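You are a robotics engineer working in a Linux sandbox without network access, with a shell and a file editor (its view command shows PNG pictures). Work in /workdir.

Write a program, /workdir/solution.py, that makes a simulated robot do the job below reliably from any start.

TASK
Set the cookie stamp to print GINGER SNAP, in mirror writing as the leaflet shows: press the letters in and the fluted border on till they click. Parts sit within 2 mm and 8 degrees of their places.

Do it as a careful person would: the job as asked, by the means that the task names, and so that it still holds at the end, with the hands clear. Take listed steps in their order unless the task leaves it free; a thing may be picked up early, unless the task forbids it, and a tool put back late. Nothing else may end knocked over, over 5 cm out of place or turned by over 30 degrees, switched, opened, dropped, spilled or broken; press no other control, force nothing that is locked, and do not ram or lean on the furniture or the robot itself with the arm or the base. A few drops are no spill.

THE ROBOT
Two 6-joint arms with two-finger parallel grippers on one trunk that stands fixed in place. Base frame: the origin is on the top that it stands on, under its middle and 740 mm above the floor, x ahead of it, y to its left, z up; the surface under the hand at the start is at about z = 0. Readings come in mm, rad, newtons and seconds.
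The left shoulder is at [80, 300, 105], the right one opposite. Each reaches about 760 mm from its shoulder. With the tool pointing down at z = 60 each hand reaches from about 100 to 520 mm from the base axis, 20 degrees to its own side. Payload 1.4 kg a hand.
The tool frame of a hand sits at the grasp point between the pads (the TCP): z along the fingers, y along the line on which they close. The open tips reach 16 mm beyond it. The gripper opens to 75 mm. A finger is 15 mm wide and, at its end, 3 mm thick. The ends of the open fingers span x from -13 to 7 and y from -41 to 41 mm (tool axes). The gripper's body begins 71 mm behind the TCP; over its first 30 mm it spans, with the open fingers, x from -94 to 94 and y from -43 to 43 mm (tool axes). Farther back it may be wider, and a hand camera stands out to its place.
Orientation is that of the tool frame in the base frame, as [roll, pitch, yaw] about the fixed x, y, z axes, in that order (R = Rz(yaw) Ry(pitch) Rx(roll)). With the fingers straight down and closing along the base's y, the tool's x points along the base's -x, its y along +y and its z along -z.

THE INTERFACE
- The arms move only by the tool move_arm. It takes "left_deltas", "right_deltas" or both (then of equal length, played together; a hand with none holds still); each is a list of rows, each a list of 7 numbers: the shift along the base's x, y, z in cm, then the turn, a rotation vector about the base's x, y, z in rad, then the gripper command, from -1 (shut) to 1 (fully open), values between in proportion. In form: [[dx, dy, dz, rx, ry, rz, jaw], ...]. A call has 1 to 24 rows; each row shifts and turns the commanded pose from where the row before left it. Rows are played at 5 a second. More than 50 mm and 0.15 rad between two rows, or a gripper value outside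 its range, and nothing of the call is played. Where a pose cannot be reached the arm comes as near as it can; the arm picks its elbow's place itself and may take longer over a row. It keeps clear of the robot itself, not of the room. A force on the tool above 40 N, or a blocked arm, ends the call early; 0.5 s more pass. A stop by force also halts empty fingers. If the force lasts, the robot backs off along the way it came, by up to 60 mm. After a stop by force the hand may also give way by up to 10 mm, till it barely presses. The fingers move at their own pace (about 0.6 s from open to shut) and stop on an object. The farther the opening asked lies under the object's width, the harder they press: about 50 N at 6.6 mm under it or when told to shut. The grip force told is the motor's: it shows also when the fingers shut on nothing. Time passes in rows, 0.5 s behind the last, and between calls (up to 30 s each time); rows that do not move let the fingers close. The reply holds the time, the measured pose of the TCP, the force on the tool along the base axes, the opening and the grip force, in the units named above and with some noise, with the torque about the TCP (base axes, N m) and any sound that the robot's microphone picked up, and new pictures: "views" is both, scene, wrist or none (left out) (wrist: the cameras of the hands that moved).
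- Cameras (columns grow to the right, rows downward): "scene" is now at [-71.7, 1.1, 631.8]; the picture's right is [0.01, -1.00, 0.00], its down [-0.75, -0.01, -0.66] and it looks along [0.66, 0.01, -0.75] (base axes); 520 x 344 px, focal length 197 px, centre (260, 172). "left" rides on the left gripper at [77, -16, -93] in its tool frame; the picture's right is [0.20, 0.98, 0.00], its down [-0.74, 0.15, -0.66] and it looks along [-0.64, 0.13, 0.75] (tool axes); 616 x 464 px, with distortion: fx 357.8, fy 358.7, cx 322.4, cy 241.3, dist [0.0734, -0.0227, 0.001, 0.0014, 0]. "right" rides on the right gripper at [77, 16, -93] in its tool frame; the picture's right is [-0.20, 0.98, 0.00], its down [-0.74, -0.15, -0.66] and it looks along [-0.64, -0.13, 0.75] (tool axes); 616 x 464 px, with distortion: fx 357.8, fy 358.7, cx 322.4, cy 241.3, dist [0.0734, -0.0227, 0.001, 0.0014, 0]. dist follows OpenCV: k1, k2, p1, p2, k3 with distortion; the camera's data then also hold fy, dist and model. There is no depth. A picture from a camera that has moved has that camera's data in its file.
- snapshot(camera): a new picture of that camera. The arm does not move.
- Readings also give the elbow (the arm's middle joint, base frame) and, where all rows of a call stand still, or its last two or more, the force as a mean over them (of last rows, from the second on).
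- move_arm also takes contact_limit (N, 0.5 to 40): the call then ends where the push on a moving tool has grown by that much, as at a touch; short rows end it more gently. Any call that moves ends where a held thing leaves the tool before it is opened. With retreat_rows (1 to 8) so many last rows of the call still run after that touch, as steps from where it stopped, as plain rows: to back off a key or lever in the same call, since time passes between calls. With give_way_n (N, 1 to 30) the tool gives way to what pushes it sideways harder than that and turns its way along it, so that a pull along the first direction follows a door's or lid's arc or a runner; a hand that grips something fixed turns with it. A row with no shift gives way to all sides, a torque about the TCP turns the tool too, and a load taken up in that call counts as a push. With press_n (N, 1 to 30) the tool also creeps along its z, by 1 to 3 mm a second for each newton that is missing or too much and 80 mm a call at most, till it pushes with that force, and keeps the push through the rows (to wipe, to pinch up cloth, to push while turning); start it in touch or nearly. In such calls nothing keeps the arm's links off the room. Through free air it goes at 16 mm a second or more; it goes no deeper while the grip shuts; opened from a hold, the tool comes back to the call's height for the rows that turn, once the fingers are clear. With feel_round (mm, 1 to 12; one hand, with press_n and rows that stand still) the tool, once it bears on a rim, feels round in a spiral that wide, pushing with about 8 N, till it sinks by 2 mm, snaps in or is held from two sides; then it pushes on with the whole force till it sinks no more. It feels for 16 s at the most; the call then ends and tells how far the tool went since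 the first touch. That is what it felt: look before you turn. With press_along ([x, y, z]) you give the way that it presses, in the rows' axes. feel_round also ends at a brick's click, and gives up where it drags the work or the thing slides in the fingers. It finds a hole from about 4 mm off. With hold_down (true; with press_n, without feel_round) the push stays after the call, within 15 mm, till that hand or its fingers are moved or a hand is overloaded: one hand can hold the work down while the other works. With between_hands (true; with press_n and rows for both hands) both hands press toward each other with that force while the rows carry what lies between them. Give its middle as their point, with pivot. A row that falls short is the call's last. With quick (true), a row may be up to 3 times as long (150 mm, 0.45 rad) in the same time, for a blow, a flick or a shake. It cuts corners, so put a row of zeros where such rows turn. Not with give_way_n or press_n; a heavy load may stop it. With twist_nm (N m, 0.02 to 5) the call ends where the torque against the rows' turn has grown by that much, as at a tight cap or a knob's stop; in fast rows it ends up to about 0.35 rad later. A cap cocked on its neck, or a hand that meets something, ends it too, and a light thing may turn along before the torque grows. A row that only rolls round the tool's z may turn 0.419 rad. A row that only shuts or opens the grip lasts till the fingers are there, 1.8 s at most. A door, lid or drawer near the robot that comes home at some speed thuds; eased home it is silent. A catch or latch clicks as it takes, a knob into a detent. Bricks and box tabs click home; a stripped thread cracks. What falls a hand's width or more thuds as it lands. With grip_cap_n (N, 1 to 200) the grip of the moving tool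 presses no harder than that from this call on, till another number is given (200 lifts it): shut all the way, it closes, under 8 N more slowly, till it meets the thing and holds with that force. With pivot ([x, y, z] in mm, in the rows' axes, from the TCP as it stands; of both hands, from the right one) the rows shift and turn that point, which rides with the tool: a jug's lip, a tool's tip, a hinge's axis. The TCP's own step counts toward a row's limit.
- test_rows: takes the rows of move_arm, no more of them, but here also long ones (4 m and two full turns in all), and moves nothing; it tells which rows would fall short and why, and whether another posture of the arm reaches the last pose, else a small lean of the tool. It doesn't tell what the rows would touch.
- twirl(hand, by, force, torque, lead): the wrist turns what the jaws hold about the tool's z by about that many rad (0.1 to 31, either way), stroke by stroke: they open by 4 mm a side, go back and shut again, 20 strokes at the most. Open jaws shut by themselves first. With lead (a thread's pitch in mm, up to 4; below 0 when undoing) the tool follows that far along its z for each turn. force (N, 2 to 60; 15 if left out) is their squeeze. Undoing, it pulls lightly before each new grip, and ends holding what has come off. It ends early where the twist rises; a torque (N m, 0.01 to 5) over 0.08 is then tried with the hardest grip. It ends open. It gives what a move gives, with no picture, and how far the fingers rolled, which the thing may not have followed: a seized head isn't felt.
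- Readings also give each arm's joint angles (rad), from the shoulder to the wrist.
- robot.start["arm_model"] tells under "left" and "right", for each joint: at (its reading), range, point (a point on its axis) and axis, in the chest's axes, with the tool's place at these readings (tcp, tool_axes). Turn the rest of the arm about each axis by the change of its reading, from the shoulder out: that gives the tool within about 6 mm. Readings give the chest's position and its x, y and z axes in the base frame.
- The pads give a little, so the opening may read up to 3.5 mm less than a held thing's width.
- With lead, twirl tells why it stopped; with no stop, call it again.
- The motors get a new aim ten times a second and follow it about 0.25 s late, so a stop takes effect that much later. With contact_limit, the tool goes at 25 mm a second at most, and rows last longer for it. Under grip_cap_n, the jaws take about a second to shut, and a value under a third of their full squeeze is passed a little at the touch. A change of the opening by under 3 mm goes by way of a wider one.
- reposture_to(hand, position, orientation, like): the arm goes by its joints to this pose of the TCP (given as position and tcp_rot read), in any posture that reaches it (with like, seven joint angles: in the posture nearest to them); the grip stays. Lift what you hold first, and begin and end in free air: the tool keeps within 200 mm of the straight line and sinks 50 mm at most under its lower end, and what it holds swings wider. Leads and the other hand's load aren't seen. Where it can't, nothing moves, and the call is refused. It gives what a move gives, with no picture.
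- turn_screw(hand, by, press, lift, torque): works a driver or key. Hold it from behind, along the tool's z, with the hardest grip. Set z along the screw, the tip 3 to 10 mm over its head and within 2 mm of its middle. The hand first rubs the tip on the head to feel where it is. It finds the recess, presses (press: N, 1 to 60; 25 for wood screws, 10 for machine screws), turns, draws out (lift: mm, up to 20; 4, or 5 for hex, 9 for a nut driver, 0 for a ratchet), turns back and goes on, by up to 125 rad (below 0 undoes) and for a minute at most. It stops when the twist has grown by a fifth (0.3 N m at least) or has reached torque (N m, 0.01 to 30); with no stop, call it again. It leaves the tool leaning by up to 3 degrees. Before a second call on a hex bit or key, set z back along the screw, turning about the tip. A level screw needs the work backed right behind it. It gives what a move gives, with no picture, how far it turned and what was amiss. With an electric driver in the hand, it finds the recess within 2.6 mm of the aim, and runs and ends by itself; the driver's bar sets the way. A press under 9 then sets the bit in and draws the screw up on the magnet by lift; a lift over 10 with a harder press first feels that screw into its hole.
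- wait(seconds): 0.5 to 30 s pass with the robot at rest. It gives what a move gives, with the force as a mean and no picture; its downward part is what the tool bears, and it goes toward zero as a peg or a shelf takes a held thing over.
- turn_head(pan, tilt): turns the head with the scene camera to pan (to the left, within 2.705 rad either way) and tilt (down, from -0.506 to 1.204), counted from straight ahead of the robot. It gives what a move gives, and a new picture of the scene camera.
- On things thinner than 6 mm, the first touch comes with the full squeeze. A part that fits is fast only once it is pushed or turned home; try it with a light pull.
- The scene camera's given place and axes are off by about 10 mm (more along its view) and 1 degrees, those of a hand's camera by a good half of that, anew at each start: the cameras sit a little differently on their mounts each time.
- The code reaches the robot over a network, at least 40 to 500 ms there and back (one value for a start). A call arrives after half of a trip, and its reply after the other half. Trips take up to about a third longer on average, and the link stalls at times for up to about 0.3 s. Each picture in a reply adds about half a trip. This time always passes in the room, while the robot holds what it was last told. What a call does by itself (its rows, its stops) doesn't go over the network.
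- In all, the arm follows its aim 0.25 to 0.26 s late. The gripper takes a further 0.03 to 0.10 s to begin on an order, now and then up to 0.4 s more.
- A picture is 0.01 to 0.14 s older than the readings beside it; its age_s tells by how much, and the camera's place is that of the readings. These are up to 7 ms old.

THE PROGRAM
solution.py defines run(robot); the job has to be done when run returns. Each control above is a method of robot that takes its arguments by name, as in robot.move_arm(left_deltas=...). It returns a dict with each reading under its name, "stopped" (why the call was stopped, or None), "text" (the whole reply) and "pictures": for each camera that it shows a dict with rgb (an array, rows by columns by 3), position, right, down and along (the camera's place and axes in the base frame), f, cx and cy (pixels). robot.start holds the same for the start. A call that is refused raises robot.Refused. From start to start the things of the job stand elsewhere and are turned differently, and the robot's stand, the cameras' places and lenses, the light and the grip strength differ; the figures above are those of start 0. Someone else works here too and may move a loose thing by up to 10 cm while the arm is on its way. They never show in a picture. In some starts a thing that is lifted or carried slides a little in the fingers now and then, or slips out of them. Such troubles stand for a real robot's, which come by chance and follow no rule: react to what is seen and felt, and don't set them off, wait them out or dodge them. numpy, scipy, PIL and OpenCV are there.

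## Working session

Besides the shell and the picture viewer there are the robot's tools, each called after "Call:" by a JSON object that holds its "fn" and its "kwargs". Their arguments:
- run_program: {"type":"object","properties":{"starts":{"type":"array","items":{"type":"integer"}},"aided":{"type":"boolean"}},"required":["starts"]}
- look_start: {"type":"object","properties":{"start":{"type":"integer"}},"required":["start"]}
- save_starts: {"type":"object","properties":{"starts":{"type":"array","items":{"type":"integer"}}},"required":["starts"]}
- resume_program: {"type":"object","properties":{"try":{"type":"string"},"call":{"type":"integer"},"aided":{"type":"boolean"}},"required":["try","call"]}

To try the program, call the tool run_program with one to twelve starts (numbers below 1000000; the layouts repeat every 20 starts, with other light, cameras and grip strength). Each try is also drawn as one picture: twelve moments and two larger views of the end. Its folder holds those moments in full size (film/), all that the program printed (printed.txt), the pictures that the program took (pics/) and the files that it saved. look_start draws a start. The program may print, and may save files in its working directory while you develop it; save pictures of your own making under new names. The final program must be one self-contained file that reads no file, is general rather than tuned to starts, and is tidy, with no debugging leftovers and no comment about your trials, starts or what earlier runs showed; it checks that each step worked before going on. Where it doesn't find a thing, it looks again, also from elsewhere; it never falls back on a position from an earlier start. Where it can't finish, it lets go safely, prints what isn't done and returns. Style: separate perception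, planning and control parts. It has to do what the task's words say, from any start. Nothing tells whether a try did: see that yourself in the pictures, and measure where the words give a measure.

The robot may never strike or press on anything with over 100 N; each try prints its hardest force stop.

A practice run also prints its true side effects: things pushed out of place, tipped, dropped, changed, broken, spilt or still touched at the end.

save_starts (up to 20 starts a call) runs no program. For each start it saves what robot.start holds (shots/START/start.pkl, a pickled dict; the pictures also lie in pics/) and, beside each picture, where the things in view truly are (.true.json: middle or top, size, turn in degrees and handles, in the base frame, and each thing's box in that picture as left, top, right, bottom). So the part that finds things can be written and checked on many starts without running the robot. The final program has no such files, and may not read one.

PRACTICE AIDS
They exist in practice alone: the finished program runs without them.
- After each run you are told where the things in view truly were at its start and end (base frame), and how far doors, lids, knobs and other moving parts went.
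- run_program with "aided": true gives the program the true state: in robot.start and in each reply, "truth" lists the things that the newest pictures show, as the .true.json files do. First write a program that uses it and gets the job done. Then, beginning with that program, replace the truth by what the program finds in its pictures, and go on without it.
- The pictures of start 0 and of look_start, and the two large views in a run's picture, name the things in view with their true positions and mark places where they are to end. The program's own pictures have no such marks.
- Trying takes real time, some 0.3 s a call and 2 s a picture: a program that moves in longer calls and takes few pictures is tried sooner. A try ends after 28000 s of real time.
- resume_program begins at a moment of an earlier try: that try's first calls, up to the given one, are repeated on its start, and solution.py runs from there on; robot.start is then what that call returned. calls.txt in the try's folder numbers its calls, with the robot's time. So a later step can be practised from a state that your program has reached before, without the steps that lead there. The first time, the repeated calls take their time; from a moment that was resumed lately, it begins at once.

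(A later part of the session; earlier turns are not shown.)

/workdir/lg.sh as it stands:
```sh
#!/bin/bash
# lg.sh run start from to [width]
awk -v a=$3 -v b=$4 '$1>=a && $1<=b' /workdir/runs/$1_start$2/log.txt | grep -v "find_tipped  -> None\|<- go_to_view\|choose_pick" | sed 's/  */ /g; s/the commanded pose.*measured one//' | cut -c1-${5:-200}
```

Call:
{"fn": "run_program", "kwargs": {"starts": [111,127,147,128,123,135,136,102,114,109,110,118], "aided": true}}

```text
start 111: the program ran to its end; ended at 843 s after 678 calls; force stops 0; side effects: none; picture: runs/024_start111/film.png
truly, at the start (base frame, mm): cookie stamp block middle [345.0, -110.0, 17.0], turned -90.0 degrees; letter g block middle [384.0, 39.0, 13.0], turned 91.0 degrees; letter i block middle [122.0, -447.0, 13.0], turned -119.0 degrees; letter n block middle [462.0, -12.0, 13.0], turned 72.0 degrees; letter e block middle [425.0, 211.0, 17.0], turned 66.0 degrees; letter r block middle [474.0, -90.0, 13.0], turned -66.0 degrees; letter s block middle [380.0, 204.0, 17.0], turned -89.0 degrees; letter n block middle [235.0, -356.0, 17.0], turned 158.0 degrees; letter a block middle [340.0, 124.0, 17.0], turned -157.0 degrees; letter p block middle [150.0, 17.0, 13.0], turned -106.0 degrees; fluted border middle [376.0, -455.0, 18.0], turned -177.0 degrees; letter pan middle [318.0, 205.0, 6.0], turned -90.0 degrees; border pan middle [337.0, -414.0, 6.0], turned -87.0 degrees; cookie stamp leaflet middle [611.0, -113.0, 133.0], turned -89.0 degrees
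truly, at the end (base frame, mm): cookie stamp block middle [345.0, -110.0, 17.0], turned -90.0 degrees; letter g block middle [364.0, -100.0, 37.0], turned -90.0 degrees; letter i block middle [364.0, -140.0, 37.0], turned -90.0 degrees; letter n block middle [364.0, -120.0, 37.0], turned 90.0 degrees; letter g block middle [364.0, -160.0, 37.0], turned -90.0 degrees; letter e block middle [364.0, -80.0, 37.0], turned -89.0 degrees; letter r block middle [364.0, -60.0, 37.0], turned -91.0 degrees; letter s block middle [326.0, -140.0, 37.0], turned -89.0 degrees; letter n block middle [326.0, -120.0, 37.0], turned -90.0 degrees; letter a block middle [326.0, -100.0, 37.0], turned -91.0 degrees; letter p block middle [326.0, -80.0, 37.0], turned -91.0 degrees; fluted border middle [345.0, -110.0, 36.0], turned -90.0 degrees; border pan middle [337.0, -414.0, 6.0], turned -87.0 degrees; letter pan middle [318.0, 205.0, 6.0], turned -90.0 degrees
truly, parts that move: second window handle turns from 0 (shut) to 90 (open) degrees: 0 at the start, 0 to 0 on the way, 0 at the end
The stamp is set to GINGER SNAP.
clicked 11 troubles 2 calls 678 clock 843.0 cpu 214

start 127: the program ran to its end; ended at 1106 s after 603 calls; force stops 0; side effects: none; picture: runs/024_start127/film.png
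truly, at the start (base frame, mm): cookie stamp block middle [345.0, 40.0, 17.0], turned -90.0 degrees; letter g block middle [337.0, 395.0, 17.0], turned 174.0 degrees; letter n block middle [395.0, 375.0, 17.0], turned 139.0 degrees; letter g block middle [446.0, -124.0, 13.0], turned 29.0 degrees; letter e block middle [207.0, 98.0, 13.0], turned 29.0 degrees; letter r block middle [225.0, -190.0, 17.0], turned 44.0 degrees; letter s block middle [331.0, 350.0, 17.0], turned -8.0 degrees; letter n block middle [474.0, 53.0, 13.0], turned 52.0 degrees; letter a block middle [405.0, 425.0, 17.0], turned -59.0 degrees; letter p block middle [432.0, 79.0, 13.0], turned 26.0 degrees; fluted border middle [363.0, -254.0, 18.0], turned 9.0 degrees; border pan middle [329.0, -295.0, 6.0], turned -95.0 degrees; letter pan middle [293.0, 324.0, 6.0], turned -92.0 degrees; cookie stamp leaflet middle [607.0, 20.0, 133.0], turned -89.0 degrees
truly, at the end (base frame, mm): cookie stamp block middle [345.0, 40.0, 17.0], turned -90.0 degrees; letter g block middle [364.0, 50.0, 37.0], turned -90.0 degrees; letter i block middle [364.0, 10.0, 37.0], turned -91.0 degrees; letter n block middle [364.0, 30.0, 37.0], turned 90.0 degrees; letter g block middle [364.0, -10.0, 37.0], turned -90.0 degrees; letter e block middle [364.0, 70.0, 37.0], turned -90.0 degrees; letter r block middle [364.0, 90.0, 37.0], turned -90.0 degrees; letter s block middle [326.0, 10.0, 37.0], turned -91.0 degrees; letter n block middle [326.0, 30.0, 37.0], turned -90.0 degrees; letter a block middle [326.0, 50.0, 37.0], turned -90.0 degrees; letter p block middle [326.0, 70.0, 37.0], turned -91.0 degrees; fluted border middle [345.0, 40.0, 36.0], turned 89.0 degrees; letter pan middle [293.0, 324.0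, 6.0], turned -92.0 degrees; border pan middle [329.0, -295.0, 6.0], turned -95.0 degrees
The stamp is set to GINGER SNAP.
clicked 11 troubles 0 calls 603 clock 1106.1 cpu 307

start 147: the program ran to its end; ended at 965 s after 584 calls; force stops 0; side effects: none; picture: runs/024_start147/film.png
truly, at the start (base frame, mm): cookie stamp block middle [345.0, 40.0, 17.0], turned -90.0 degrees; letter g block middle [337.0, 395.0, 17.0], turned 174.0 degrees; letter n block middle [395.0, 375.0, 17.0], turned 139.0 degrees; letter g block middle [446.0, -124.0, 13.0], turned 29.0 degrees; letter e block middle [207.0, 98.0, 13.0], turned 29.0 degrees; letter r block middle [225.0, -190.0, 17.0], turned 44.0 degrees; letter s block middle [331.0, 350.0, 17.0], turned -8.0 degrees; letter n block middle [474.0, 53.0, 13.0], turned 52.0 degrees; letter a block middle [405.0, 425.0, 17.0], turned -59.0 degrees; letter p block middle [432.0, 79.0, 13.0], turned 26.0 degrees; fluted border middle [363.0, -254.0, 18.0], turned 9.0 degrees; border pan middle [329.0, -295.0, 6.0], turned -95.0 degrees; letter pan middle [293.0, 324.0, 6.0], turned -92.0 degrees; cookie stamp leaflet middle [607.0, 20.0, 133.0], turned -89.0 degrees
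truly, at the end (base frame, mm): cookie stamp block middle [345.0, 40.0, 17.0], turned -90.0 degrees; letter g block middle [364.0, -10.0, 37.0], turned -90.0 degrees; letter i block middle [364.0, 10.0, 37.0], turned -90.0 degrees; letter n block middle [364.0, 30.0, 37.0], turned 90.0 degrees; letter g block middle [364.0, 50.0, 37.0], turned -91.0 degrees; letter e block middle [364.0, 70.0, 37.0], turned -90.0 degrees; letter r block middle [364.0, 90.0, 37.0], turned -90.0 degrees; letter s block middle [326.0, 10.0, 37.0], turned -90.0 degrees; letter n block middle [326.0, 30.0, 37.0], turned -91.0 degrees; letter a block middle [326.0, 50.0, 37.0], turned -89.0 degrees; letter p block middle [326.0, 70.0, 37.0], turned -91.0 degrees; fluted border middle [345.0, 40.0, 36.0], turned 90.0 degrees; letter pan middle [293.0, 324.0, 6.0], turned -92.0 degrees; border pan middle [335.0, -287.0, 6.0], turned -95.0 degrees
The stamp is set to GINGER SNAP.
clicked 11 troubles 0 calls 584 clock 964.6 cpu 229

start 128: the program ran to its end; ended at 851 s after 626 calls; force stops 0; side effects: none; picture: runs/024_start128/film.png
truly, at the start (base frame, mm): cookie stamp block middle [371.0, -1.0, 17.0], turned -87.0 degrees; letter g block middle [375.0, 292.0, 17.0], turned -15.0 degrees; letter i block middle [417.0, -113.0, 13.0], turned -114.0 degrees; letter n block middle [395.0, 155.0, 13.0], turned -124.0 degrees; letter g block middle [163.0, -311.0, 17.0], turned -97.0 degrees; letter e block middle [485.0, 162.0, 13.0], turned -145.0 degrees; letter s block middle [389.0, 359.0, 17.0], turned -54.0 degrees; letter n block middle [466.0, -42.0, 13.0], turned -99.0 degrees; letter a block middle [408.0, 401.0, 17.0], turned 27.0 degrees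; letter p block middle [284.0, 110.0, 13.0], turned 139.0 degrees; fluted border middle [319.0, -290.0, 18.0], turned 99.0 degrees; letter pan middle [315.0, 305.0, 6.0], turned -90.0 degrees; border pan middle [298.0, -327.0, 6.0], turned -96.0 degrees; cookie stamp leaflet middle [619.0, 18.0, 133.0], turned -91.0 degrees
truly, at the end (base frame, mm): cookie stamp block middle [371.0, -1.0, 17.0], turned -88.0 degrees; letter g block middle [392.0, -50.0, 37.0], turned -88.0 degrees; letter i block middle [391.0, -30.0, 37.0], turned -88.0 degrees; letter n block middle [391.0, -10.0, 37.0], turned -87.0 degrees; letter g block middle [390.0, 10.0, 37.0], turned -87.0 degrees; letter e block middle [389.0, 30.0, 37.0], turned -87.0 degrees; letter r block middle [388.0, 50.0, 37.0], turned -88.0 degrees; letter s block middle [354.0, -32.0, 37.0], turned -87.0 degrees; letter n block middle [353.0, -12.0, 37.0], turned -88.0 degrees; letter a block middle [352.0, 8.0, 37.0], turned -88.0 degrees; letter p block middle [351.0, 28.0, 37.0], turned -88.0 degrees; fluted border middle [371.0, -1.0, 36.0], turned 92.0 degrees; border pan middle [298.0, -327.0, 6.0], turned -96.0 degrees; letter pan middle [315.0, 305.0, 6.0], turned -90.0 degrees
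The stamp is set to GINGER SNAP.
clicked 11 troubles 1 calls 626 clock 851.4 cpu 218

start 123: the program ran to its end; ended at 923 s after 555 calls; force stops 0; side effects: none; picture: runs/024_start123/film.png
truly, at the start (base frame, mm): cookie stamp block middle [425.0, 51.0, 17.0], turned -91.0 degrees; letter g block middle [499.0, 214.0, 8.0], turned -86.0 degrees; letter i block middle [322.0, -226.0, 17.0], turned -83.0 degrees; letter n block middle [423.0, 438.0, 17.0], turned 42.0 degrees; letter g block middle [264.0, -232.0, 17.0], turned 142.0 degrees; letter e block middle [408.0, 385.0, 17.0], turned 71.0 degrees; letter r block middle [543.0, -142.0, 13.0], turned 11.0 degrees; letter s block middle [216.0, 185.0, 13.0], turned 12.0 degrees; letter n block middle [422.0, -335.0, 17.0], turned 90.0 degrees; letter a block middle [477.0, 454.0, 17.0], turned 37.0 degrees; letter p block middle [391.0, 203.0, 13.0], turned -73.0 degrees; fluted border middle [401.0, -241.0, 18.0], turned -82.0 degrees; letter pan middle [360.0, 362.0, 6.0], turned -89.0 degrees; border pan middle [337.0, -251.0, 6.0], turned -86.0 degrees; cookie stamp leaflet middle [654.0, 165.0, 133.0], turned -94.0 degrees
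truly, at the end (base frame, mm): cookie stamp block middle [425.0, 50.0, 17.0], turned -90.0 degrees; letter g block middle [444.0, 60.0, 37.0], turned -90.0 degrees; letter i block middle [444.0, 20.0, 37.0], turned -91.0 degrees; letter n block middle [444.0, 40.0, 37.0], turned -90.0 degrees; letter g block middle [444.0, 0.0, 37.0], turned -90.0 degrees; letter e block middle [444.0, 80.0, 37.0], turned -90.0 degrees; letter r block middle [444.0, 100.0, 37.0], turned -91.0 degrees; letter s block middle [406.0, 21.0, 37.0], turned -90.0 degrees; letter n block middle [406.0, 41.0, 37.0], turned 89.0 degrees; letter a block middle [406.0, 61.0, 37.0], turned -90.0 degrees; letter p block middle [406.0, 81.0, 37.0], turned -91.0 degrees; fluted border middle [425.0, 50.0, 36.0], turned -91.0 degrees; letter pan middle [360.0, 362.0, 6.0], turned -89.0 degrees; border pan middle [337.0, -251.0, 6.0], turned -86.0 degrees
The stamp is set to GINGER SNAP.
clicked 11 troubles 1 calls 555 clock 922.9 cpu 278

start 135: the program ran to its end; ended at 969 s after 556 calls; force stops 0; side effects: none; picture: runs/024_start135/film.png
truly, at the start (base frame, mm): cookie stamp block middle [395.0, 40.0, 17.0], turned -90.0 degrees; letter g block middle [482.0, 156.0, 13.0], turned -45.0 degrees; letter i block middle [555.0, -129.0, 14.0], turned 116.0 degrees; letter n block middle [395.0, 243.0, 17.0], turned -106.0 degrees; letter g block middle [322.0, -252.0, 17.0], turned 157.0 degrees; letter e block middle [379.0, 171.0, 13.0], turned 124.0 degrees; letter r block middle [470.0, -153.0, 17.0], turned -174.0 degrees; letter s block middle [444.0, 446.0, 17.0], turned 78.0 degrees; letter n block middle [391.0, -357.0, 17.0], turned 124.0 degrees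; letter a block middle [453.0, 318.0, 17.0], turned 63.0 degrees; letter p block middle [475.0, 265.0, 17.0], turned 154.0 degrees; fluted border middle [442.0, -254.0, 18.0], turned -85.0 degrees; border pan middle [377.0, -260.0, 6.0], turned -89.0 degrees; letter pan middle [357.0, 342.0, 6.0], turned -90.0 degrees; cookie stamp leaflet middle [664.0, 28.0, 133.0], turned -90.0 degrees
truly, at the end (base frame, mm): cookie stamp block middle [395.0, 40.0, 17.0], turned -90.0 degrees; letter g block middle [414.0, 50.0, 37.0], turned -90.0 degrees; letter i block middle [414.0, 10.0, 37.0], turned 90.0 degrees; letter n block middle [414.0, 30.0, 37.0], turned 90.0 degrees; letter g block middle [414.0, -10.0, 37.0], turned -90.0 degrees; letter e block middle [414.0, 70.0, 37.0], turned -90.0 degrees; letter r block middle [414.0, 90.0, 37.0], turned -90.0 degrees; letter s block middle [376.0, 10.0, 37.0], turned -90.0 degrees; letter n block middle [376.0, 30.0, 37.0], turned -90.0 degrees; letter a block middle [376.0, 50.0, 37.0], turned -91.0 degrees; letter p block middle [376.0, 70.0, 37.0], turned -90.0 degrees; fluted border middle [395.0, 40.0, 36.0], turned -90.0 degrees; letter pan middle [357.0, 342.0, 6.0], turned -90.0 degrees; border pan middle [377.0, -259.0, 6.0], turned -89.0 degrees
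The stamp is set to GINGER SNAP.
clicked 11 troubles 0 calls 556 clock 969.1 cpu 233

start 136: the program ran to its end; ended at 938 s after 579 calls; force stops 0; side effects: none; picture: runs/024_start136/film.png
truly, at the start (base frame, mm): cookie stamp block middle [395.0, -160.0, 17.0], turned -90.0 degrees; letter g block middle [534.0, 172.0, 8.0], turned -176.0 degrees; letter n block middle [400.0, 239.0, 17.0], turned -69.0 degrees; letter g block middle [235.0, -513.0, 17.0], turned -53.0 degrees; letter e block middle [390.0, 56.0, 17.0], turned 160.0 degrees; letter r block middle [220.0, -244.0, 13.0], turned 100.0 degrees; letter s block middle [392.0, 134.0, 17.0], turned 6.0 degrees; letter n block middle [161.0, -534.0, 13.0], turned -143.0 degrees; letter a block middle [467.0, 246.0, 17.0], turned -41.0 degrees; letter p block middle [244.0, -119.0, 13.0], turned 103.0 degrees; fluted border middle [432.0, -472.0, 18.0], turned -90.0 degrees; letter pan middle [355.0, 135.0, 6.0], turned -85.0 degrees; border pan middle [367.0, -473.0, 6.0], turned -94.0 degrees; cookie stamp leaflet middle [656.0, -239.0, 133.0], turned -94.0 degrees
truly, at the end (base frame, mm): cookie stamp block middle [395.0, -160.0, 17.0], turned -90.0 degrees; letter g block middle [414.0, -150.0, 37.0], turned -90.0 degrees; letter i block middle [414.0, -190.0, 37.0], turned 90.0 degrees; letter n block middle [376.0, -170.0, 37.0], turned -89.0 degrees; letter g block middle [414.0, -210.0, 37.0], turned -90.0 degrees; letter e block middle [414.0, -130.0, 37.0], turned -90.0 degrees; letter r block middle [414.0, -110.0, 37.0], turned -90.0 degrees; letter s block middle [376.0, -190.0, 37.0], turned 90.0 degrees; letter n block middle [414.0, -170.0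, 37.0], turned 90.0 degrees; letter a block middle [376.0, -150.0, 37.0], turned -90.0 degrees; letter p block middle [376.0, -130.0, 37.0], turned -90.0 degrees; fluted border middle [395.0, -160.0, 36.0], turned -90.0 degrees; border pan middle [367.0, -473.0, 6.0], turned -94.0 degrees; letter pan middle [355.0, 135.0, 6.0], turned -85.0 degrees
truly, parts that move: second window handle turns from 0 (shut) to 90 (open) degrees: 0 at the start, 0 to 0 on the way, 0 at the end
The stamp is set to GINGER SNAP.
clicked 11 troubles 2 calls 579 clock 938.0 cpu 270

start 102: the program ran to its end; ended at 761 s after 635 calls; force stops 0; side effects: none; picture: runs/024_start102/film.png
truly, at the start (base frame, mm): cookie stamp block middle [345.0, 90.0, 17.0], turned -90.0 degrees; letter g block middle [427.0, 404.0, 17.0], turned 139.0 degrees; letter i block middle [187.0, -253.0, 17.0], turned -102.0 degrees; letter n block middle [319.0, 227.0, 13.0], turned -76.0 degrees; letter g block middle [241.0, -161.0, 17.0], turned -46.0 degrees; letter e block middle [430.0, 147.0, 13.0], turned -84.0 degrees; letter r block middle [381.0, -44.0, 13.0], turned 79.0 degrees; letter s block middle [179.0, 121.0, 13.0], turned 89.0 degrees; letter n block middle [118.0, -92.0, 13.0], turned -95.0 degrees; letter a block middle [339.0, 291.0, 17.0], turned 47.0 degrees; letter p block middle [433.0, 30.0, 13.0], turned -179.0 degrees; fluted border middle [380.0, -200.0, 18.0], turned -86.0 degrees; border pan middle [315.0, -205.0, 6.0], turned -90.0 degrees; letter pan middle [300.0, 391.0, 6.0], turned -90.0 degrees; cookie stamp leaflet middle [587.0, 110.0, 133.0], turned -91.0 degrees
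truly, at the end (base frame, mm): cookie stamp block middle [345.0, 90.0, 17.0], turned -90.0 degrees; letter g block middle [364.0, 100.0, 37.0], turned -90.0 degrees; letter i block middle [364.0, 60.0, 37.0], turned -91.0 degrees; letter n block middle [364.0, 80.0, 37.0], turned -89.0 degrees; letter g block middle [364.0, 40.0, 37.0], turned -90.0 degrees; letter e block middle [364.0, 120.0, 37.0], turned -90.0 degrees; letter r block middle [364.0, 140.0, 37.0], turned -90.0 degrees; letter s block middle [326.0, 60.0, 37.0], turned 90.0 degrees; letter n block middle [326.0, 80.0, 37.0], turned -90.0 degrees; letter a block middle [326.0, 100.0, 37.0], turned -90.0 degrees; letter p block middle [326.0, 120.0, 37.0], turned -91.0 degrees; fluted border middle [345.0, 90.0, 36.0], turned -90.0 degrees; letter pan middle [300.0, 391.0, 6.0], turned -90.0 degrees; border pan middle [315.0, -205.0, 6.0], turned -90.0 degrees
The stamp is set to GINGER SNAP.
clicked 11 troubles 1 calls 635 clock 760.7 cpu 226

start 114: the program ran to its end; ended at 781 s after 591 calls; force stops 0; side effects: none; picture: runs/024_start114/film.png
truly, at the start (base frame, mm): cookie stamp block middle [345.0, -10.0, 17.0], turned -90.0 degrees; letter g block middle [219.0, 58.0, 13.0], turned -175.0 degrees; letter i block middle [196.0, -296.0, 17.0], turned 114.0 degrees; letter n block middle [324.0, 386.0, 17.0], turned 124.0 degrees; letter g block middle [302.0, -262.0, 17.0], turned -4.0 degrees; letter e block middle [509.0, 271.0, 13.0], turned -62.0 degrees; letter r block middle [247.0, -365.0, 17.0], turned -54.0 degrees; letter s block middle [353.0, 114.0, 13.0], turned 64.0 degrees; letter n block middle [433.0, -133.0, 13.0], turned -125.0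 degrees; letter a block middle [465.0, -23.0, 13.0], turned -169.0 degrees; letter p block middle [417.0, 225.0, 17.0], turned 100.0 degrees; fluted border middle [370.0, -286.0, 18.0], turned -83.0 degrees; border pan middle [305.0, -294.0, 6.0], turned -87.0 degrees; letter pan middle [304.0, 297.0, 6.0], turned -89.0 degrees; cookie stamp leaflet middle [593.0, -62.0, 133.0], turned -91.0 degrees
truly, at the end (base frame, mm): cookie stamp block middle [345.0, -10.0, 17.0], turned -90.0 degrees; letter g block middle [364.0, -60.0, 37.0], turned -90.0 degrees; letter i block middle [364.0, -40.0, 37.0], turned 90.0 degrees; letter n block middle [326.0, -20.0, 37.0], turned 91.0 degrees; letter g block middle [364.0, 0.0, 37.0], turned -90.0 degrees; letter e block middle [364.0, 20.0, 37.0], turned -90.0 degrees; letter r block middle [364.0, 40.0, 37.0], turned -90.0 degrees; letter s block middle [326.0, -40.0, 37.0], turned -90.0 degrees; letter n block middle [364.0, -20.0, 37.0], turned -90.0 degrees; letter a block middle [326.0, 0.0, 37.0], turned -90.0 degrees; letter p block middle [326.0, 20.0, 37.0], turned -90.0 degrees; fluted border middle [345.0, -10.0, 36.0], turned -90.0 degrees; letter pan middle [304.0, 296.0, 6.0], turned -89.0 degrees; border pan middle [305.0, -294.0, 6.0], turned -87.0 degrees
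The stamp is set to GINGER SNAP.
clicked 11 troubles 0 calls 591 clock 780.5 cpu 211

start 109: the program ran to its end; ended at 818 s after 590 calls; force stops 0; side effects: none; picture: runs/024_start109/film.png
truly, at the start (base frame, mm): cookie stamp block middle [345.0, -10.0, 17.0], turned -90.0 degrees; letter g block middle [389.0, 377.0, 17.0], turned 121.0 degrees; letter i block middle [487.0, -215.0, 13.0], turned 125.0 degrees; letter n block middle [250.0, 106.0, 13.0], turned -120.0 degrees; letter e block middle [376.0, 333.0, 17.0], turned -107.0 degrees; letter r block middle [248.0, -270.0, 17.0], turned 41.0 degrees; letter s block middle [448.0, 270.0, 17.0], turned -5.0 degrees; letter n block middle [95.0, -159.0, 13.0], turned 113.0 degrees; letter a block middle [462.0, -26.0, 13.0], turned -21.0 degrees; letter p block middle [485.0, 177.0, 13.0], turned -129.0 degrees; fluted border middle [367.0, -306.0, 18.0], turned -87.0 degrees; letter pan middle [315.0, 285.0, 6.0], turned -90.0 degrees; border pan middle [302.0, -310.0, 6.0], turned -91.0 degrees; cookie stamp leaflet middle [619.0, -25.0, 133.0], turned -89.0 degrees
truly, at the end (base frame, mm): cookie stamp block middle [345.0, -10.0, 17.0], turned -90.0 degrees; letter g block middle [364.0, 0.0, 37.0], turned -90.0 degrees; letter i block middle [364.0, -40.0, 37.0], turned -90.0 degrees; letter n block middle [364.0, -20.0, 37.0], turned -90.0 degrees; letter g block middle [364.0, -60.0, 37.0], turned -90.0 degrees; letter e block middle [364.0, 20.0, 37.0], turned -92.0 degrees; letter r block middle [364.0, 40.0, 37.0], turned -90.0 degrees; letter s block middle [326.0, -40.0, 37.0], turned -90.0 degrees; letter n block middle [326.0, -20.0, 37.0],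 turned 90.0 degrees; letter a block middle [326.0, 0.0, 37.0], turned -91.0 degrees; letter p block middle [326.0, 20.0, 37.0], turned -90.0 degrees; fluted border middle [345.0, -10.0, 36.0], turned -90.0 degrees; border pan middle [302.0, -310.0, 6.0], turned -91.0 degrees; letter pan middle [315.0, 285.0, 6.0], turned -90.0 degrees
truly, parts that move: second window handle turns from 0 (shut) to 90 (open) degrees: 0 at the start, 0 to 0 on the way, 0 at the end
The stamp is set to GINGER SNAP.
clicked 11 troubles 0 calls 590 clock 818.4 cpu 203

start 110: the program ran to its end; ended at 973 s after 521 calls; force stops 0; side effects: none; picture: runs/024_start110/film.png
truly, at the start (base frame, mm): cookie stamp block middle [345.0, 90.0, 17.0], turned -90.0 degrees; letter g block middle [459.0, 204.0, 13.0], turned 88.0 degrees; letter i block middle [345.0, -58.0, 13.0], turned -67.0 degrees; letter n block middle [339.0, 383.0, 17.0], turned 44.0 degrees; letter g block middle [138.0, -118.0, 13.0], turned -170.0 degrees; letter e block middle [452.0, 432.0, 17.0], turned -42.0 degrees; letter r block middle [480.0, 25.0, 13.0], turned -118.0 degrees; letter s block middle [435.0, 384.0, 17.0], turned 114.0 degrees; letter n block middle [383.0, -100.0, 17.0], turned -62.0 degrees; letter a block middle [395.0, 283.0, 17.0], turned 82.0 degrees; letter p block middle [255.0, 209.0, 13.0], turned -167.0 degrees; fluted border middle [380.0, -200.0, 18.0], turned -86.0 degrees; letter pan middle [317.0, 390.0, 6.0], turned -91.0 degrees; border pan middle [315.0, -205.0, 6.0], turned -90.0 degrees; cookie stamp leaflet middle [610.0, 87.0, 133.0], turned -89.0 degrees
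truly, at the end (base frame, mm): cookie stamp block middle [345.0, 90.0, 17.0], turned -90.0 degrees; letter g block middle [364.0, 40.0, 37.0], turned -90.0 degrees; letter i block middle [364.0, 60.0, 37.0], turned -89.0 degrees; letter n block middle [364.0, 80.0, 37.0], turned -89.0 degrees; letter g block middle [364.0, 100.0, 37.0], turned -90.0 degrees; letter e block middle [364.0, 120.0, 37.0], turned -90.0 degrees; letter r block middle [364.0, 140.0, 37.0], turned -90.0 degrees; letter s block middle [326.0, 60.0, 37.0], turned 90.0 degrees; letter n block middle [326.0, 80.0, 37.0], turned -90.0 degrees; letter a block middle [326.0, 100.0, 37.0], turned -89.0 degrees; letter p block middle [326.0, 120.0, 37.0], turned -90.0 degrees; fluted border middle [345.0, 90.0, 36.0], turned -90.0 degrees; letter pan middle [318.0, 390.0, 6.0], turned -91.0 degrees; border pan middle [315.0, -205.0, 6.0], turned -90.0 degrees
The stamp is set to GINGER SNAP.
clicked 11 troubles 0 calls 521 clock 972.3 cpu 181

start 118: the program ran to its end; ended at 847 s after 505 calls; force stops 0; side effects: none; picture: runs/024_start118/film.png
truly, at the start (base frame, mm): cookie stamp block middle [395.0, -60.0, 17.0], turned -90.0 degrees; letter g block middle [429.0, 155.0, 17.0], turned 62.0 degrees; letter i block middle [260.0, -355.0, 17.0], turned -67.0 degrees; letter n block middle [539.0, 285.0, 13.0], turned -122.0 degrees; letter g block middle [482.0, -91.0, 13.0], turned -38.0 degrees; letter e block middle [476.0, 0.0, 13.0], turned 160.0 degrees; letter s block middle [477.0, 110.0, 13.0], turned -3.0 degrees; letter n block middle [236.0, -289.0, 17.0], turned 86.0 degrees; letter a block middle [242.0, 59.0, 13.0], turned -57.0 degrees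; letter p block middle [509.0, 169.0, 17.0], turned -71.0 degrees; fluted border middle [425.0, -382.0, 18.0], turned -111.0 degrees; letter pan middle [360.0, 238.0, 6.0], turned -80.0 degrees; border pan middle [363.0, -360.0, 6.0], turned -90.0 degrees; cookie stamp leaflet middle [662.0, -63.0, 133.0], turned -88.0 degrees
truly, at the end (base frame, mm): cookie stamp block middle [395.0, -60.0, 17.0], turned -90.0 degrees; letter g block middle [414.0, -50.0, 37.0], turned -90.0 degrees; letter i block middle [414.0, -90.0, 37.0], turned 90.0 degrees; letter n block middle [376.0, -70.0, 37.0], turned 90.0 degrees; letter g block middle [414.0, -110.0, 37.0], turned -90.0 degrees; letter e block middle [414.0, -30.0, 37.0], turned -91.0 degrees; letter r block middle [414.0, -10.0, 37.0], turned -90.0 degrees; letter s block middle [376.0, -90.0, 37.0], turned -91.0 degrees; letter n block middle [414.0, -70.0, 37.0], turned -90.0 degrees; letter a block middle [376.0, -50.0, 37.0], turned -91.0 degrees; letter p block middle [376.0, -30.0, 37.0], turned -90.0 degrees; fluted border middle [395.0, -60.0, 36.0], turned -90.0 degrees; border pan middle [363.0, -360.0, 6.0], turned -90.0 degrees; letter pan middle [361.0, 238.0, 6.0], turned -80.0 degrees
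The stamp is set to GINGER SNAP.
clicked 11 troubles 2 calls 505 clock 846.8 cpu 197
```

```bash
cd /workdir; cp -r runs/024_* keep/; df -h /workdir | tail -1; for d in keep/024_*; do echo "== $d"; grep -E "TROUBLE|forget|unseat|\*\*" $d/log.txt | grep -vE "\['it sank and bears again, or is held from two sides; the comm', 'snap'\]|move_arm \[\] .* 14$" | sed 's/  */ /g; s/it sank and bears again, or is held from two sides; the comm/sank/' | cut -c1-150; done
```

```text
/dev/vda        252G  9.2G   72G  12% /
== keep/024_start102
 216 285 forget G(425.9,402.0,6.3 h139 l0) -> None
 216 285 forget G(425.9,402.0,6.3 h139 l0) -> None
 216 285 TROUBLE it is not where it was
 321 417 forget P(330.8,173.7,23.4 h12 l0) -> None
 436 521 ** move_arm ['sank'] ([327.3, 102.1, 54.6], [-0.7, 0.3, 1.4], 19.2) 3
 449 536 ** move_arm ['snap'] ([326.2, 98.3, 63.4], [-1.3, -3.0, 23.6], 0.0) 14
== keep/024_start109
 110 228 ** move_arm ['sank'] ([366.4, -34.8, 53.3], [-1.2, -0.1, 3.5], 18.7) 3
 112 231 ** move_arm ['pop'] ([369.0, -33.8, 53.8], [0.8, 0.7, 2.4], 33.9) 
 123 243 ** move_arm ['snap'] ([366.0, -27.8, 65.3], [-0.5, 0.6, 20.9], 0.1) 14
 290 432 ** move_arm ['sank', 'snap, pop'] ([364.3, 40.1, 53.9], [2.5, -2.4, 4.5], 18.9) 3
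 405 564 ** move_arm ['pop'] ([326.5, 1.4, 54.1], [0.4, -0.3, 0.3], 33.8) 
 489 670 ** move_arm ['snap'] ([361.1, 18.8, 65.2], [0.4, 0.5, 16.0], 0.1) 14
 535 736 ** move_arm ['snap'] ([328.1, 11.0, 65.8], [-1.0, 0.4, 21.1], 0.2) 14
== keep/024_start110
== keep/024_start111
 97 186 forget G(380.2,42.1,0.5 h91 l0) -> None
 97 186 forget G(380.2,42.1,0.5 h91 l0) -> None
 97 186 TROUBLE it is not where it was
 327 440 ** move_arm ['sank'] ([353.0, -101.0, 66.2], [0.5, 0.6, 4.1], 18.8) 3
 341 463 ** move_arm ['snap'] ([369.2, -84.5, 64.9], [-0.3, 0.0, 17.4], 0.1) 14
 366 499 TROUBLE the stamp is not where it was
== keep/024_start114
 323 430 ** move_arm ['sank', 'pop'] ([363.5, 34.2, 56.7], [0.9, -1.3, 0.7], 18.9) 3
 336 443 ** move_arm ['snap'] ([362.7, 29.8, 66.6], [-0.9, 0.1, 19.2], 0.2) 14
 499 670 ** move_arm ['snap'] ([363.5, 9.8, 67.3], [0.3, -1.4, 15.8], 0.1) 14
== keep/024_start118
 110 266 ** move_arm ['pop'] ([397.8, -87.2, 65.3], [-2.5, -1.2, 4.4], 18.8) 3
 111 266 TROUBLE it does not go in
 367 679 ** move_arm ['snap'] ([407.6, -99.0, 64.7], [-1.5, 3.7, 20.5], 0.0) 14
 465 787 forget border(414.7,-381.6,3.6 h-21 l1) -> None
 465 787 TROUBLE it is not where it was
== keep/024_start123
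 95 240 ** move_arm ['pop'] ([444.2, 7.6, 57.9], [-1.2, -1.0, -0.1], 34.0) 
 121 286 forget N(413.3,439.2,4.5 h43 l1) -> None
 121 286 forget N(413.3,439.2,4.5 h43 l1) -> None
 121 286 TROUBLE it is not where it was
 410 738 ** move_arm ['snap'] ([443.3, 11.5, 69.7], [-0.3, -0.6, 12.9], 0.0) 14
== keep/024_start127
 37 98 forget ?(330.0,48.1,62.1 h120 l165) -> None
== keep/024_start128
 249 364 ** move_arm ['sank'] ([383.3, 10.1, 54.3], [3.0, -2.5, 3.7], 18.8) 3
 263 380 ** move_arm ['snap'] ([383.9, 8.7, 66.2], [-1.0, -2.1, 18.4], 0.0) 14
 428 609 ** move_arm [] ([347.2, 9.2, 61.8], [-1.5, 3.0, 2.9], 18.9) 3
 429 609 TROUBLE it does not go in
 430 611 ** move_arm ['pop'] ([347.8, 7.0, 97.8], [-2.1, 2.2, -0.5], 18.9) 
 577 791 ** move_arm ['snap'] ([344.0, 7.3, 66.2], [-0.7, -0.2, 20.9], 0.0) 14
== keep/024_start135
 402 747 ** move_arm ['sank'] ([378.5, 73.0, 56.3], [-1.1, 0.2, 2.9], 18.9) 3
 415 764 ** move_arm ['snap'] ([377.3, 69.5, 64.2], [-0.8, -0.5, 19.9], 0.0) 14
== keep/024_start136
 156 357 forget ?(188.7,1.3,7.7 h30 l90) -> None
 167 365 forget ?(191.3,0.4,28.7 h-54 l177) -> None
 167 365 TROUBLE it is not where it was
 242 484 ** move_arm ['sank'] ([414.5, -127.7, 52.9], [-1.2, 0.2, 3.6], 19.2) 3
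 257 504 ** move_arm ['snap'] ([413.6, -132.9, 62.5], [-1.0, -5.6, 21.1], 0.0) 14
 312 574 ** move_arm ['sank'] ([376.5, -191.9, 50.1], [1.9, 0.1, 2.7], 19.1) 3
 314 576 ** move_arm ['snap'] ([376.6, -191.9, 50.2], [0.7, -0.4, 0.4], 33.9) 
 336 616 ** move_arm ['sank'] ([375.2, -169.8, 68.4], [-1.3, 0.3, 3.0], 18.7) 3
 337 616 TROUBLE it does not go in
 338 619 ** move_arm ['pop'] ([375.9, -169.7, 100.9], [-0.5, 1.7, -0.7], 18.7) 
 400 704 ** move_arm ['sank', 'pop, snap'] ([371.4, -150.2, 56.7], [0.3, -1.2, 0.6], 18.9) 3
 505 845 ** move_arm ['snap'] ([373.9, -194.8, 61.7], [-2.1, -5.0, 23.8], 0.1) 14
 515 855 ** move_arm ['snap'] ([373.5, -175.4, 61.6], [-0.9, -4.3, 25.2], 0.1) 14
== keep/024_start147
```

```bash
cd /workdir; ./lg.sh 024 118 99 125 210 | head -24; echo; ./lg.sh 024 128 419 442 210 | head -24; echo; ./lg.sh 024 136 326 350 210 | head -24
```

```text
 99 234 SEE#99 nostamp bo(423,-390|0.0) R(222,-402|1.5) | known ESbAGPRNN | held I(252.2,-355.6,55.3 h113 l1) True grip[ -2.5 -0.5 -30. -10.7 -1. -179.5] 1.0s
 99 234 choose_put -> Put -1.0 False (19.0,-30.0,-10.0 h-90 l0)
 99 234 insert (19.0,-30.0,-10.0 h-90 l0) 1
 99 234 line_up [33 28] [23 19 15]
 101 241 SEE#101 st(385.2,-57.6,34.1 h0 l0) E(467,3|1.5) G(419,165|0.8) | known ESbAGPRNN | held I(402.1,-85.8,69.7 h-90 l1) True grip[ -2.3 -0.4 -29.7 -10.3 0. -179.4] 1.1s
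 103 244 lower (33, 28) err [0.5 0.3 0.2] True
 104 244 SEE#104 st(385.7,-58.5,33.9 h0 l0) G(420,161|0.8) | known ESbAGPRNN | held I(404.7,-87.3,52.4 h-90 l0) True grip[ -1.8 -0.3 -29.3 -9.8 -0.1 -179.4] 1.0s
 107 249 lower (23, 19, 15) err [1.7 1.3 0.4] True
 108 249 SEE#108 st(385.7,-58.3,34.6 h0 l0) | known ESbAGPRNN | held I(406.7,-86.6,40.1 h-90 l1) True grip[ -1.5 -0.3 -29.1 -8.6 -0.2 -179.6] 0.9s
 109 251 lower [13.5] err [1.1 0.1 0.2] True
 110 266 ** move_arm ['pop'] ([397.8, -87.2, 65.3], [-2.5, -1.2, 4.4], 18.8) 3
 110 266 hear pop -> None
 110 266 push 3 -> None
 111 266 SEE#111 st(384.6,-57.6,33.3 h0 l0) | known ESbAGPRNN | held I(392.2,-91.5,33.5 h-90 l1) True grip[ -1.2 -0.2 -28.9 -7.6 -0.1 -179.5] 0.8s
 111 266 offset -> [12.04 10.34]
 111 266 TROUBLE it does not go in
 112 268 choose_put -> Put 1.6 False (19.0,-30.0,-10.0 h-90 l0)
 112 268 insert (19.0,-30.0,-10.0 h-90 l0) 1
 112 268 line_up [33 28] [23 19 15]
 114 269 SEE#114 st(385.5,-58.6,33.7 h0 l0) E(467,2|1.5) G(420,161|0.8) | known ESbAGPRNN | held I(401.4,-86.5,66.2 h-90 l1) True grip[ -1.7 -0.3 -29.3 -9.5 0.1 -179.4] 0.9s
 116 273 lower (33, 28) err [1.9 0.5 0.5] True
 117 273 SEE#117 st(386.2,-58.6,34.9 h-0 l0) G(421,165|0.9) | known ESbAGPRNN | held I(406.9,-86.8,52.1 h-90 l1) True grip[ -1.6 -0.3 -29.2 -9.7 -0.3 -179.2] 0.7s
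 120 276 lower (23, 19, 15) err [1.2 0.3 0.2] True
 121 276 SEE#121 st(385.0,-57.5,33.8 h0 l0) | known ESbAGPRNN | held I(406.8,-87.0,39.7 h-90 l1) True grip[ -1.5 -0.3 -29.1 -8.8 -0.3 -179.4] 0.7s

 419 584 SEE#419 st(363.9,4.6,35.4 h3 l0) | known Pb | held A(346.1,11.1,68.9 h-87 l0) True grip[ 1.1 -0.4 -27.6 0.2 -6.3 -0.5] 0.7s
 421 586 lower (33, 28) err [0.5 0.1 0.4] True
 422 586 SEE#422 st(364.5,4.7,36.1 h3 l0) | known Pb | held A(344.7,13.0,53.8 h-87 l0) True grip[ 0.7 -0.2 -27.2 0.1 -6.3 -0.6] 0.7s
 425 589 lower (23, 19, 15) err [2. 0.6 0.2] True
 426 589 SEE#426 st(364.0,5.2,35.1 h3 l0) | known Pb | held A(346.7,12.9,42.0 h-86 l1) True grip[ 0.4 -0.2 -26.8 -0.1 -5.9 -0.6] 0.8s
 427 591 lower [13.5] err [1.2 0.1 0.2] True
 428 609 ** move_arm [] ([347.2, 9.2, 61.8], [-1.5, 3.0, 2.9], 18.9) 3
 428 609 push 3 -> None
 429 609 SEE#429 st(361.9,3.0,34.6 h3 l1) | known Pb | held A(345.7,14.1,33.6 h-87 l2) True grip[ 0.3 -0.2 -26.7 0.2 -6.4 -0.6] 0.8s
 429 609 offset -> [3.99 9.38]
 429 609 TROUBLE it does not go in
 430 611 ** move_arm ['pop'] ([347.8, 7.0, 97.8], [-2.1, 2.2, -0.5], 18.9) 
 430 611 hear pop -> None
 430 611 choose_put -> Put 8.2 False (-19.0,10.0,-10.0 h-90 l0)
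 430 611 insert (-19.0,10.0,-10.0 h-90 l0) 8
 430 611 line_up [33 28] [23 19 15]
 432 612 SEE#432 st(363.5,4.5,36.0 h3 l1) | known Pb | held A(339.1,11.5,65.2 h-86 l2) True grip[ 0.3 -0.2 -26.7 0.2 -6. -0.6] 0.9s
 434 615 lower (33, 28) err [2.3 0.4 0.6] True
 435 615 SEE#435 st(364.8,5.1,34.8 h3 l0) | known Pb | held A(345.9,11.1,54.5 h-87 l0) True grip[ 0.3 -0.2 -26.7 0.1 -6.2 -0.6] 1.0s
 438 619 lower (23, 19, 15) err [0.5 1.1 0.1] True
 439 619 SEE#439 st(363.9,4.7,35.4 h3 l0) | known Pb | held A(345.0,13.5,38.6 h-87 l0) True grip[ 0.3 -0.2 -26.7 -0. -5.7 -0.6] 1.0s
 440 624 ** move_arm ['it sank and bears again, or is held from two sides; the comm', 'snap'] ([346.2, 10.0, 53.4], [1.1, 1.0, 3.3], 18.9) 3
 440 624 hear snap -> None
 440 624 push 3 -> None

 327 603 SEE#327 st(393.2,-159.7,36.2 h0 l0) | known PbA | held N(372.4,-163.4,67.0 h90 l3) True grip[ -2.8 0.2 -30.2 -58.5 -0.2 -170. ] 1.1s
 329 606 lower (33, 28) err [3.5 2.6 1.3] True
 330 606 SEE#330 st(393.7,-161.7,36.8 h-0 l1) | known PbA | held N(375.4,-174.3,58.4 h90 l1) True grip[ -2.8 0.2 -30.1 -58.9 -0.2 -170. ] 0.9s
 333 610 lower (23, 19, 15) err [1.8 4.4 0.4] True
 334 610 SEE#334 st(391.3,-159.6,36.2 h-0 l1) | known PbA | held N(371.9,-172.6,46.9 h90 l1) True grip[ -2.5 0.1 -30. 59.5 0.1 169.7] 2.1s
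 335 613 lower [13.5] err [1.9 4.3 0.8] True
 336 616 ** move_arm ['it sank and bears again, or is held from two sides; the comm'] ([375.2, -169.8, 68.4], [-1.3, 0.3, 3.0], 18.7) 3
 336 616 push 3 -> None
 337 616 SEE#337 nostamp | known PbA | held N(376.5,-170.8,36.4 h90 l2) True grip[ -3. 0. -30. -59.9 -0.5 -169.7] 1.0s
 337 616 offset -> [4.36 10.53]
 337 616 TROUBLE it does not go in
 338 619 ** move_arm ['pop'] ([375.9, -169.7, 100.9], [-0.5, 1.7, -0.7], 18.7) 
 338 619 hear pop -> None
 338 619 choose_put -> Put 13.9 (190.0,0.0,0.8 h30 l6) False
 338 619 put_down (190.0,0.0,0.8 h30 l6)
 340 622 SEE#340 nostamp P(237,-118|1.5) | known PbA | held N(189.0,0.1,54.4 h30 l6) True grip[ -2.3 0.1 -29.8 -58.9 -0.9 -169.9] 1.2s
 341 625 settle (182.7,-3.9,32.9 tilt32) err [1.2 0.2 0.3] n 1 True
 342 626 settle (182.7,-3.9,18.4 tilt32) err [1.8 1.1 0.4] n 1 True
 342 626 let_go 
 344 629 <- let_go N(188.1,0.1,1.4 h30 l6)
 345 629 SEE#345 nostamp P(238,-121|1.5) N(186,-0|1.5) | known PbAN 1.3s
```

```bash
cd /workdir; ./lg.sh 024 136 128 185 190 | grep -v "settle\|let_go $\|hover_over"; echo; ./lg.sh 024 111 358 372 190; echo; ./lg.sh 024 102 310 322 190 | grep "SEE\|forget"
```

```text
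 128 301 lower (33, 28) err [1.4 0.3 0.1] True
 129 301 find_tipped -> Fit 0.00 0 (372.9,-174.8,10.0 h-90 l90)
 129 301 find_tipped -> Fit 0.00 46 (380.2,-146.0,42.9 h-89 l91)
 129 301 find_tipped -> Fit 0.00 35 (381.9,-158.5,51.5 h16 l178)
 129 301 find_tipped -> Fit 0.00 0 (375.5,-151.4,10.0 h-90 l90)
 129 301 find_tipped -> Fit 0.00 20 (394.2,-127.2,43.6 h-94 l92)
 129 301 find_tipped -> Fit 0.00 26 (381.3,-140.9,51.5 h-31 l177)
 129 301 SEE#129 st(392.9,-158.1,34.2 h-0 l0) bo(426,-473|0.0) R(215,-242|1.5) | known PEbRSNA? | held N(412.4,-167.8,52.6 h-90 l1) True grip[ 1.4 0.3 -29.5 0.6 -6.5 -0.3] 5.3s
 132 310 lower (23, 19, 15) err [1.4 0.1 0.2] True
 133 310 find_tipped -> Fit 0.00 0 (372.6,-172.5,10.0 h-90 l90)
 133 310 find_tipped -> Fit 0.00 29 (383.7,-140.8,45.1 h-8 l92)
 133 310 find_tipped -> Fit 0.00 33 (380.4,-148.1,36.7 h-4 l93)
 133 310 find_tipped -> Fit 0.00 0 (375.2,-151.6,10.0 h-90 l90)
 133 310 find_tipped -> Fit 0.00 32 (387.1,-134.6,60.2 h14 l179)
 133 310 find_tipped -> Fit 0.00 35 (383.3,-139.3,51.5 h-48 l177)
 133 310 find_tipped -> Fit 0.00 19 (385.4,-351.8,28.2 h59 l179)
 133 310 SEE#133 st(392.9,-158.3,34.2 h-0 l1) R(215,-243|1.5) | known PEbRSNA? | held N(413.5,-168.8,39.3 h-90 l0) True grip[ 1.6 0.3 -29.8 0.7 -6.6 -0. ] 4.8s
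 134 316 lower [13.5] err [1.4 0.4 0.2] True
 135 322 ** move_arm ['it sank and bears again, or is held from two sides; the comm', 'snap'] ([414.8, -169.1, 53.2], [-0.7, -0.3, 2.3], 18.9) 3
 135 322 hear snap -> None
 135 322 push 3 -> None
 137 324 <- let_go N(412.0,-168.7,24.0 h-90 l0)
 138 324 find_tipped -> Fit 0.00 0 (375.4,-148.7,10.0 h-90 l90)
 138 324 find_tipped -> Fit 0.00 24 (398.7,-121.9,60.4 h-159 l177)
 138 324 find_tipped -> Fit 0.00 46 (389.8,-143.3,39.0 h-166 l100)
 138 324 find_tipped -> Fit 0.00 0 (372.8,-166.9,10.0 h-90 l90)
 138 324 find_tipped -> Fit 0.00 33 (383.1,-135.4,60.8 h53 l176)
 138 324 find_tipped -> Fit 0.00 35 (381.7,-141.5,51.6 h36 l177)
 138 324 find_tipped -> Fit 0.00 30 (402.0,-371.8,2.2 h167 l1)
 138 324 SEE#138 st(392.5,-158.0,35.2 h-0 l1) bo(427,-475|0.0) R(214,-243|1.5) | known PEbRSNA? 5.1s
 138 324 <- install True
 138 324 in_seat 2
 138 324 check_socket -> 0.53
 138 324 <- in_seat True
 138 324 install G (19.0,10.0,-10.0 h-90 l0) 3
 138 324 pick_up Pick 19.7 left ?(516.3,171.0,10.3 h6 l89) (528.1,171.9,11.5 tilt13)
 141 336 SEE#141 nostamp A(465,249|1.5) ?(529,173|0.0) | known PEbRSNA? 0.8s
 146 341 SEE#146 nostamp ?(527,173|0.0) | known PEbRSNA? 0.8s
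 149 345 SEE#149 nostamp A(464,249|1.5) | known PEbRSNA | held ?(520.8,174.3,58.4 h8 l90) True grip[ 20.3 -0.6 -1.6 -1. -106.1 0.4] 0.7s
 149 345 choose_put -> Put 19.5 (190.0,0.0,8.0 h30 l90) False
 149 345 put_down (190.0,0.0,8.0 h30 l90)
 151 349 SEE#151 nostamp P(243,-115|1.5) | known PEbRSNA | held ?(189.6,-0.1,61.6 h31 l92) True grip[ 20. -0.9 -1.5 -0.7 -107.6 0.5] 1.0s
 155 357 <- let_go ?(188.7,1.3,7.7 h30 l90)
 156 357 find_tipped -> Fit 0.73 55 (191.3,0.4,28.7 h-54 l177)
 156 357 SEE#156 nostamp P(243,-116|1.5) S(398,142|1.5) ?(191,1|0.0) | known PEbRSNA? 2.7s
 156 357 forget ?(188.7,1.3,7.7 h30 l90) -> None
 165 357 pick_up Pick 25.7 left ?(191.3,0.4,28.7 h-54 l177) (191.1,1.6,17.5 tilt40)
 167 365 find_tipped -> Fit 0.81 78 (186.8,-2.6,10.0 h27 l90)
 167 365 SEE#167 nostamp bo(432,-480|0.0) | known PEbRSNA? 2.7s
 167 365 forget ?(191.3,0.4,28.7 h-54 l177) -> None
 167 365 TROUBLE it is not where it was
 167 365 go_to_view 0.00 None
 169 372 find_tipped -> Fit 0.79 60 (184.8,-1.5,10.4 h32 l89)
 169 372 SEE#169 nostamp P(242,-119|1.5) ?(195,4|0.0) | known PEbRSNA? 2.5s
 177 372 pick_up Pick 15.9 left ?(184.8,-1.5,10.4 h32 l89) (195.8,4.7,11.4 tilt35)
 179 379 SEE#179 nostamp P(240,-115|1.5) ?(195,5|0.0) | known PEbRSNA? 0.9s
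 182 383 SEE#182 nostamp ?(195,5|0.0) | known PEbRSNA? 0.8s
 185 387 SEE#185 nostamp P(240,-115|1.5) | known PEbRSNA | held ?(184.1,1.1,61.1 h30 l88) True grip[ 15. -0.4 -20.3 -0.1 -52.5 -0.2] 0.7s
 185 387 choose_put -> Put 12.9 (290.0,-20.0,2.7 h-90 l19) False
 185 387 put_down (290.0,-20.0,2.7 h-90 l19)

 358 486 SEE#358 nostamp R(475,-89|1.5) bo(375,-446|0.0) | known RPAbNS 0.9s
 359 488 settle (476.4,-92.5,17.4 tilt30) err [1. 0.8 0.4] n 1 True
 362 491 SEE#362 nostamp bo(378,-464|0.0) | known PAbNS | held R(471.8,-86.1,64.3 h-68 l3) True grip[ 3.6 -0.7 -29.2 -0.5 -32.9 0.1] 0.8s
 362 491 choose_put -> Put 1.3 False (19.0,50.0,-10.0 h-90 l0)
 362 491 insert (19.0,50.0,-10.0 h-90 l0) 5
 362 491 line_up [33 28] [23 19 15]
 364 494 SEE#364 nostamp | known PAbNS | held R(361.8,-59.6,77.7 h-90 l2) True grip[ 1.5 -0.3 -28.3 -0.3 -31.6 -0. ] 1.9s
 364 494 view_stamp 
 364 494 go_to_view 
 366 499 SEE#366 st(342.4,-110.2,34.3 h0 l1) A(336,126|1.5) | known PAbNS | held R(267.8,3.4,147.6 h-21 l24) True grip[ 3.3 -0.4 -28.8 -0.3 -32. 0.2] 1.3s
 366 499 TROUBLE the stamp is not where it was
 366 499 choose_put -> Put 3.8 False (19.0,50.0,-10.0 h-90 l0)
 366 499 insert (19.0,50.0,-10.0 h-90 l0) 5
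 366 499 line_up [33 28] [23 19 15]
 368 504 SEE#368 st(343.8,-107.1,34.5 h0 l1) bo(376,-457|0.0) | known PAbNS | held R(359.5,-59.1,69.2 h-90 l1) True grip[ 1.7 0.1 -28.5 -0.5 -31.8 0.6] 0.7s
 370 506 lower (33, 28) err [1. 0.9 0.3] True
 371 506 SEE#371 st(344.0,-106.3,34.2 h0 l1) bo(378,-463|0.0) | known PAbNS | held R(362.1,-55.9,52.9 h-90 l2) True grip[ 0.7 0.1 -27.9 -1.1 -31.4 0.5] 0.7s

 321 417 forget P(330.8,173.7,23.4 h12 l0) -> None
 321 417 SEE#321 nostamp S(173,120|1.5) | known bPSAN 1.1s
```

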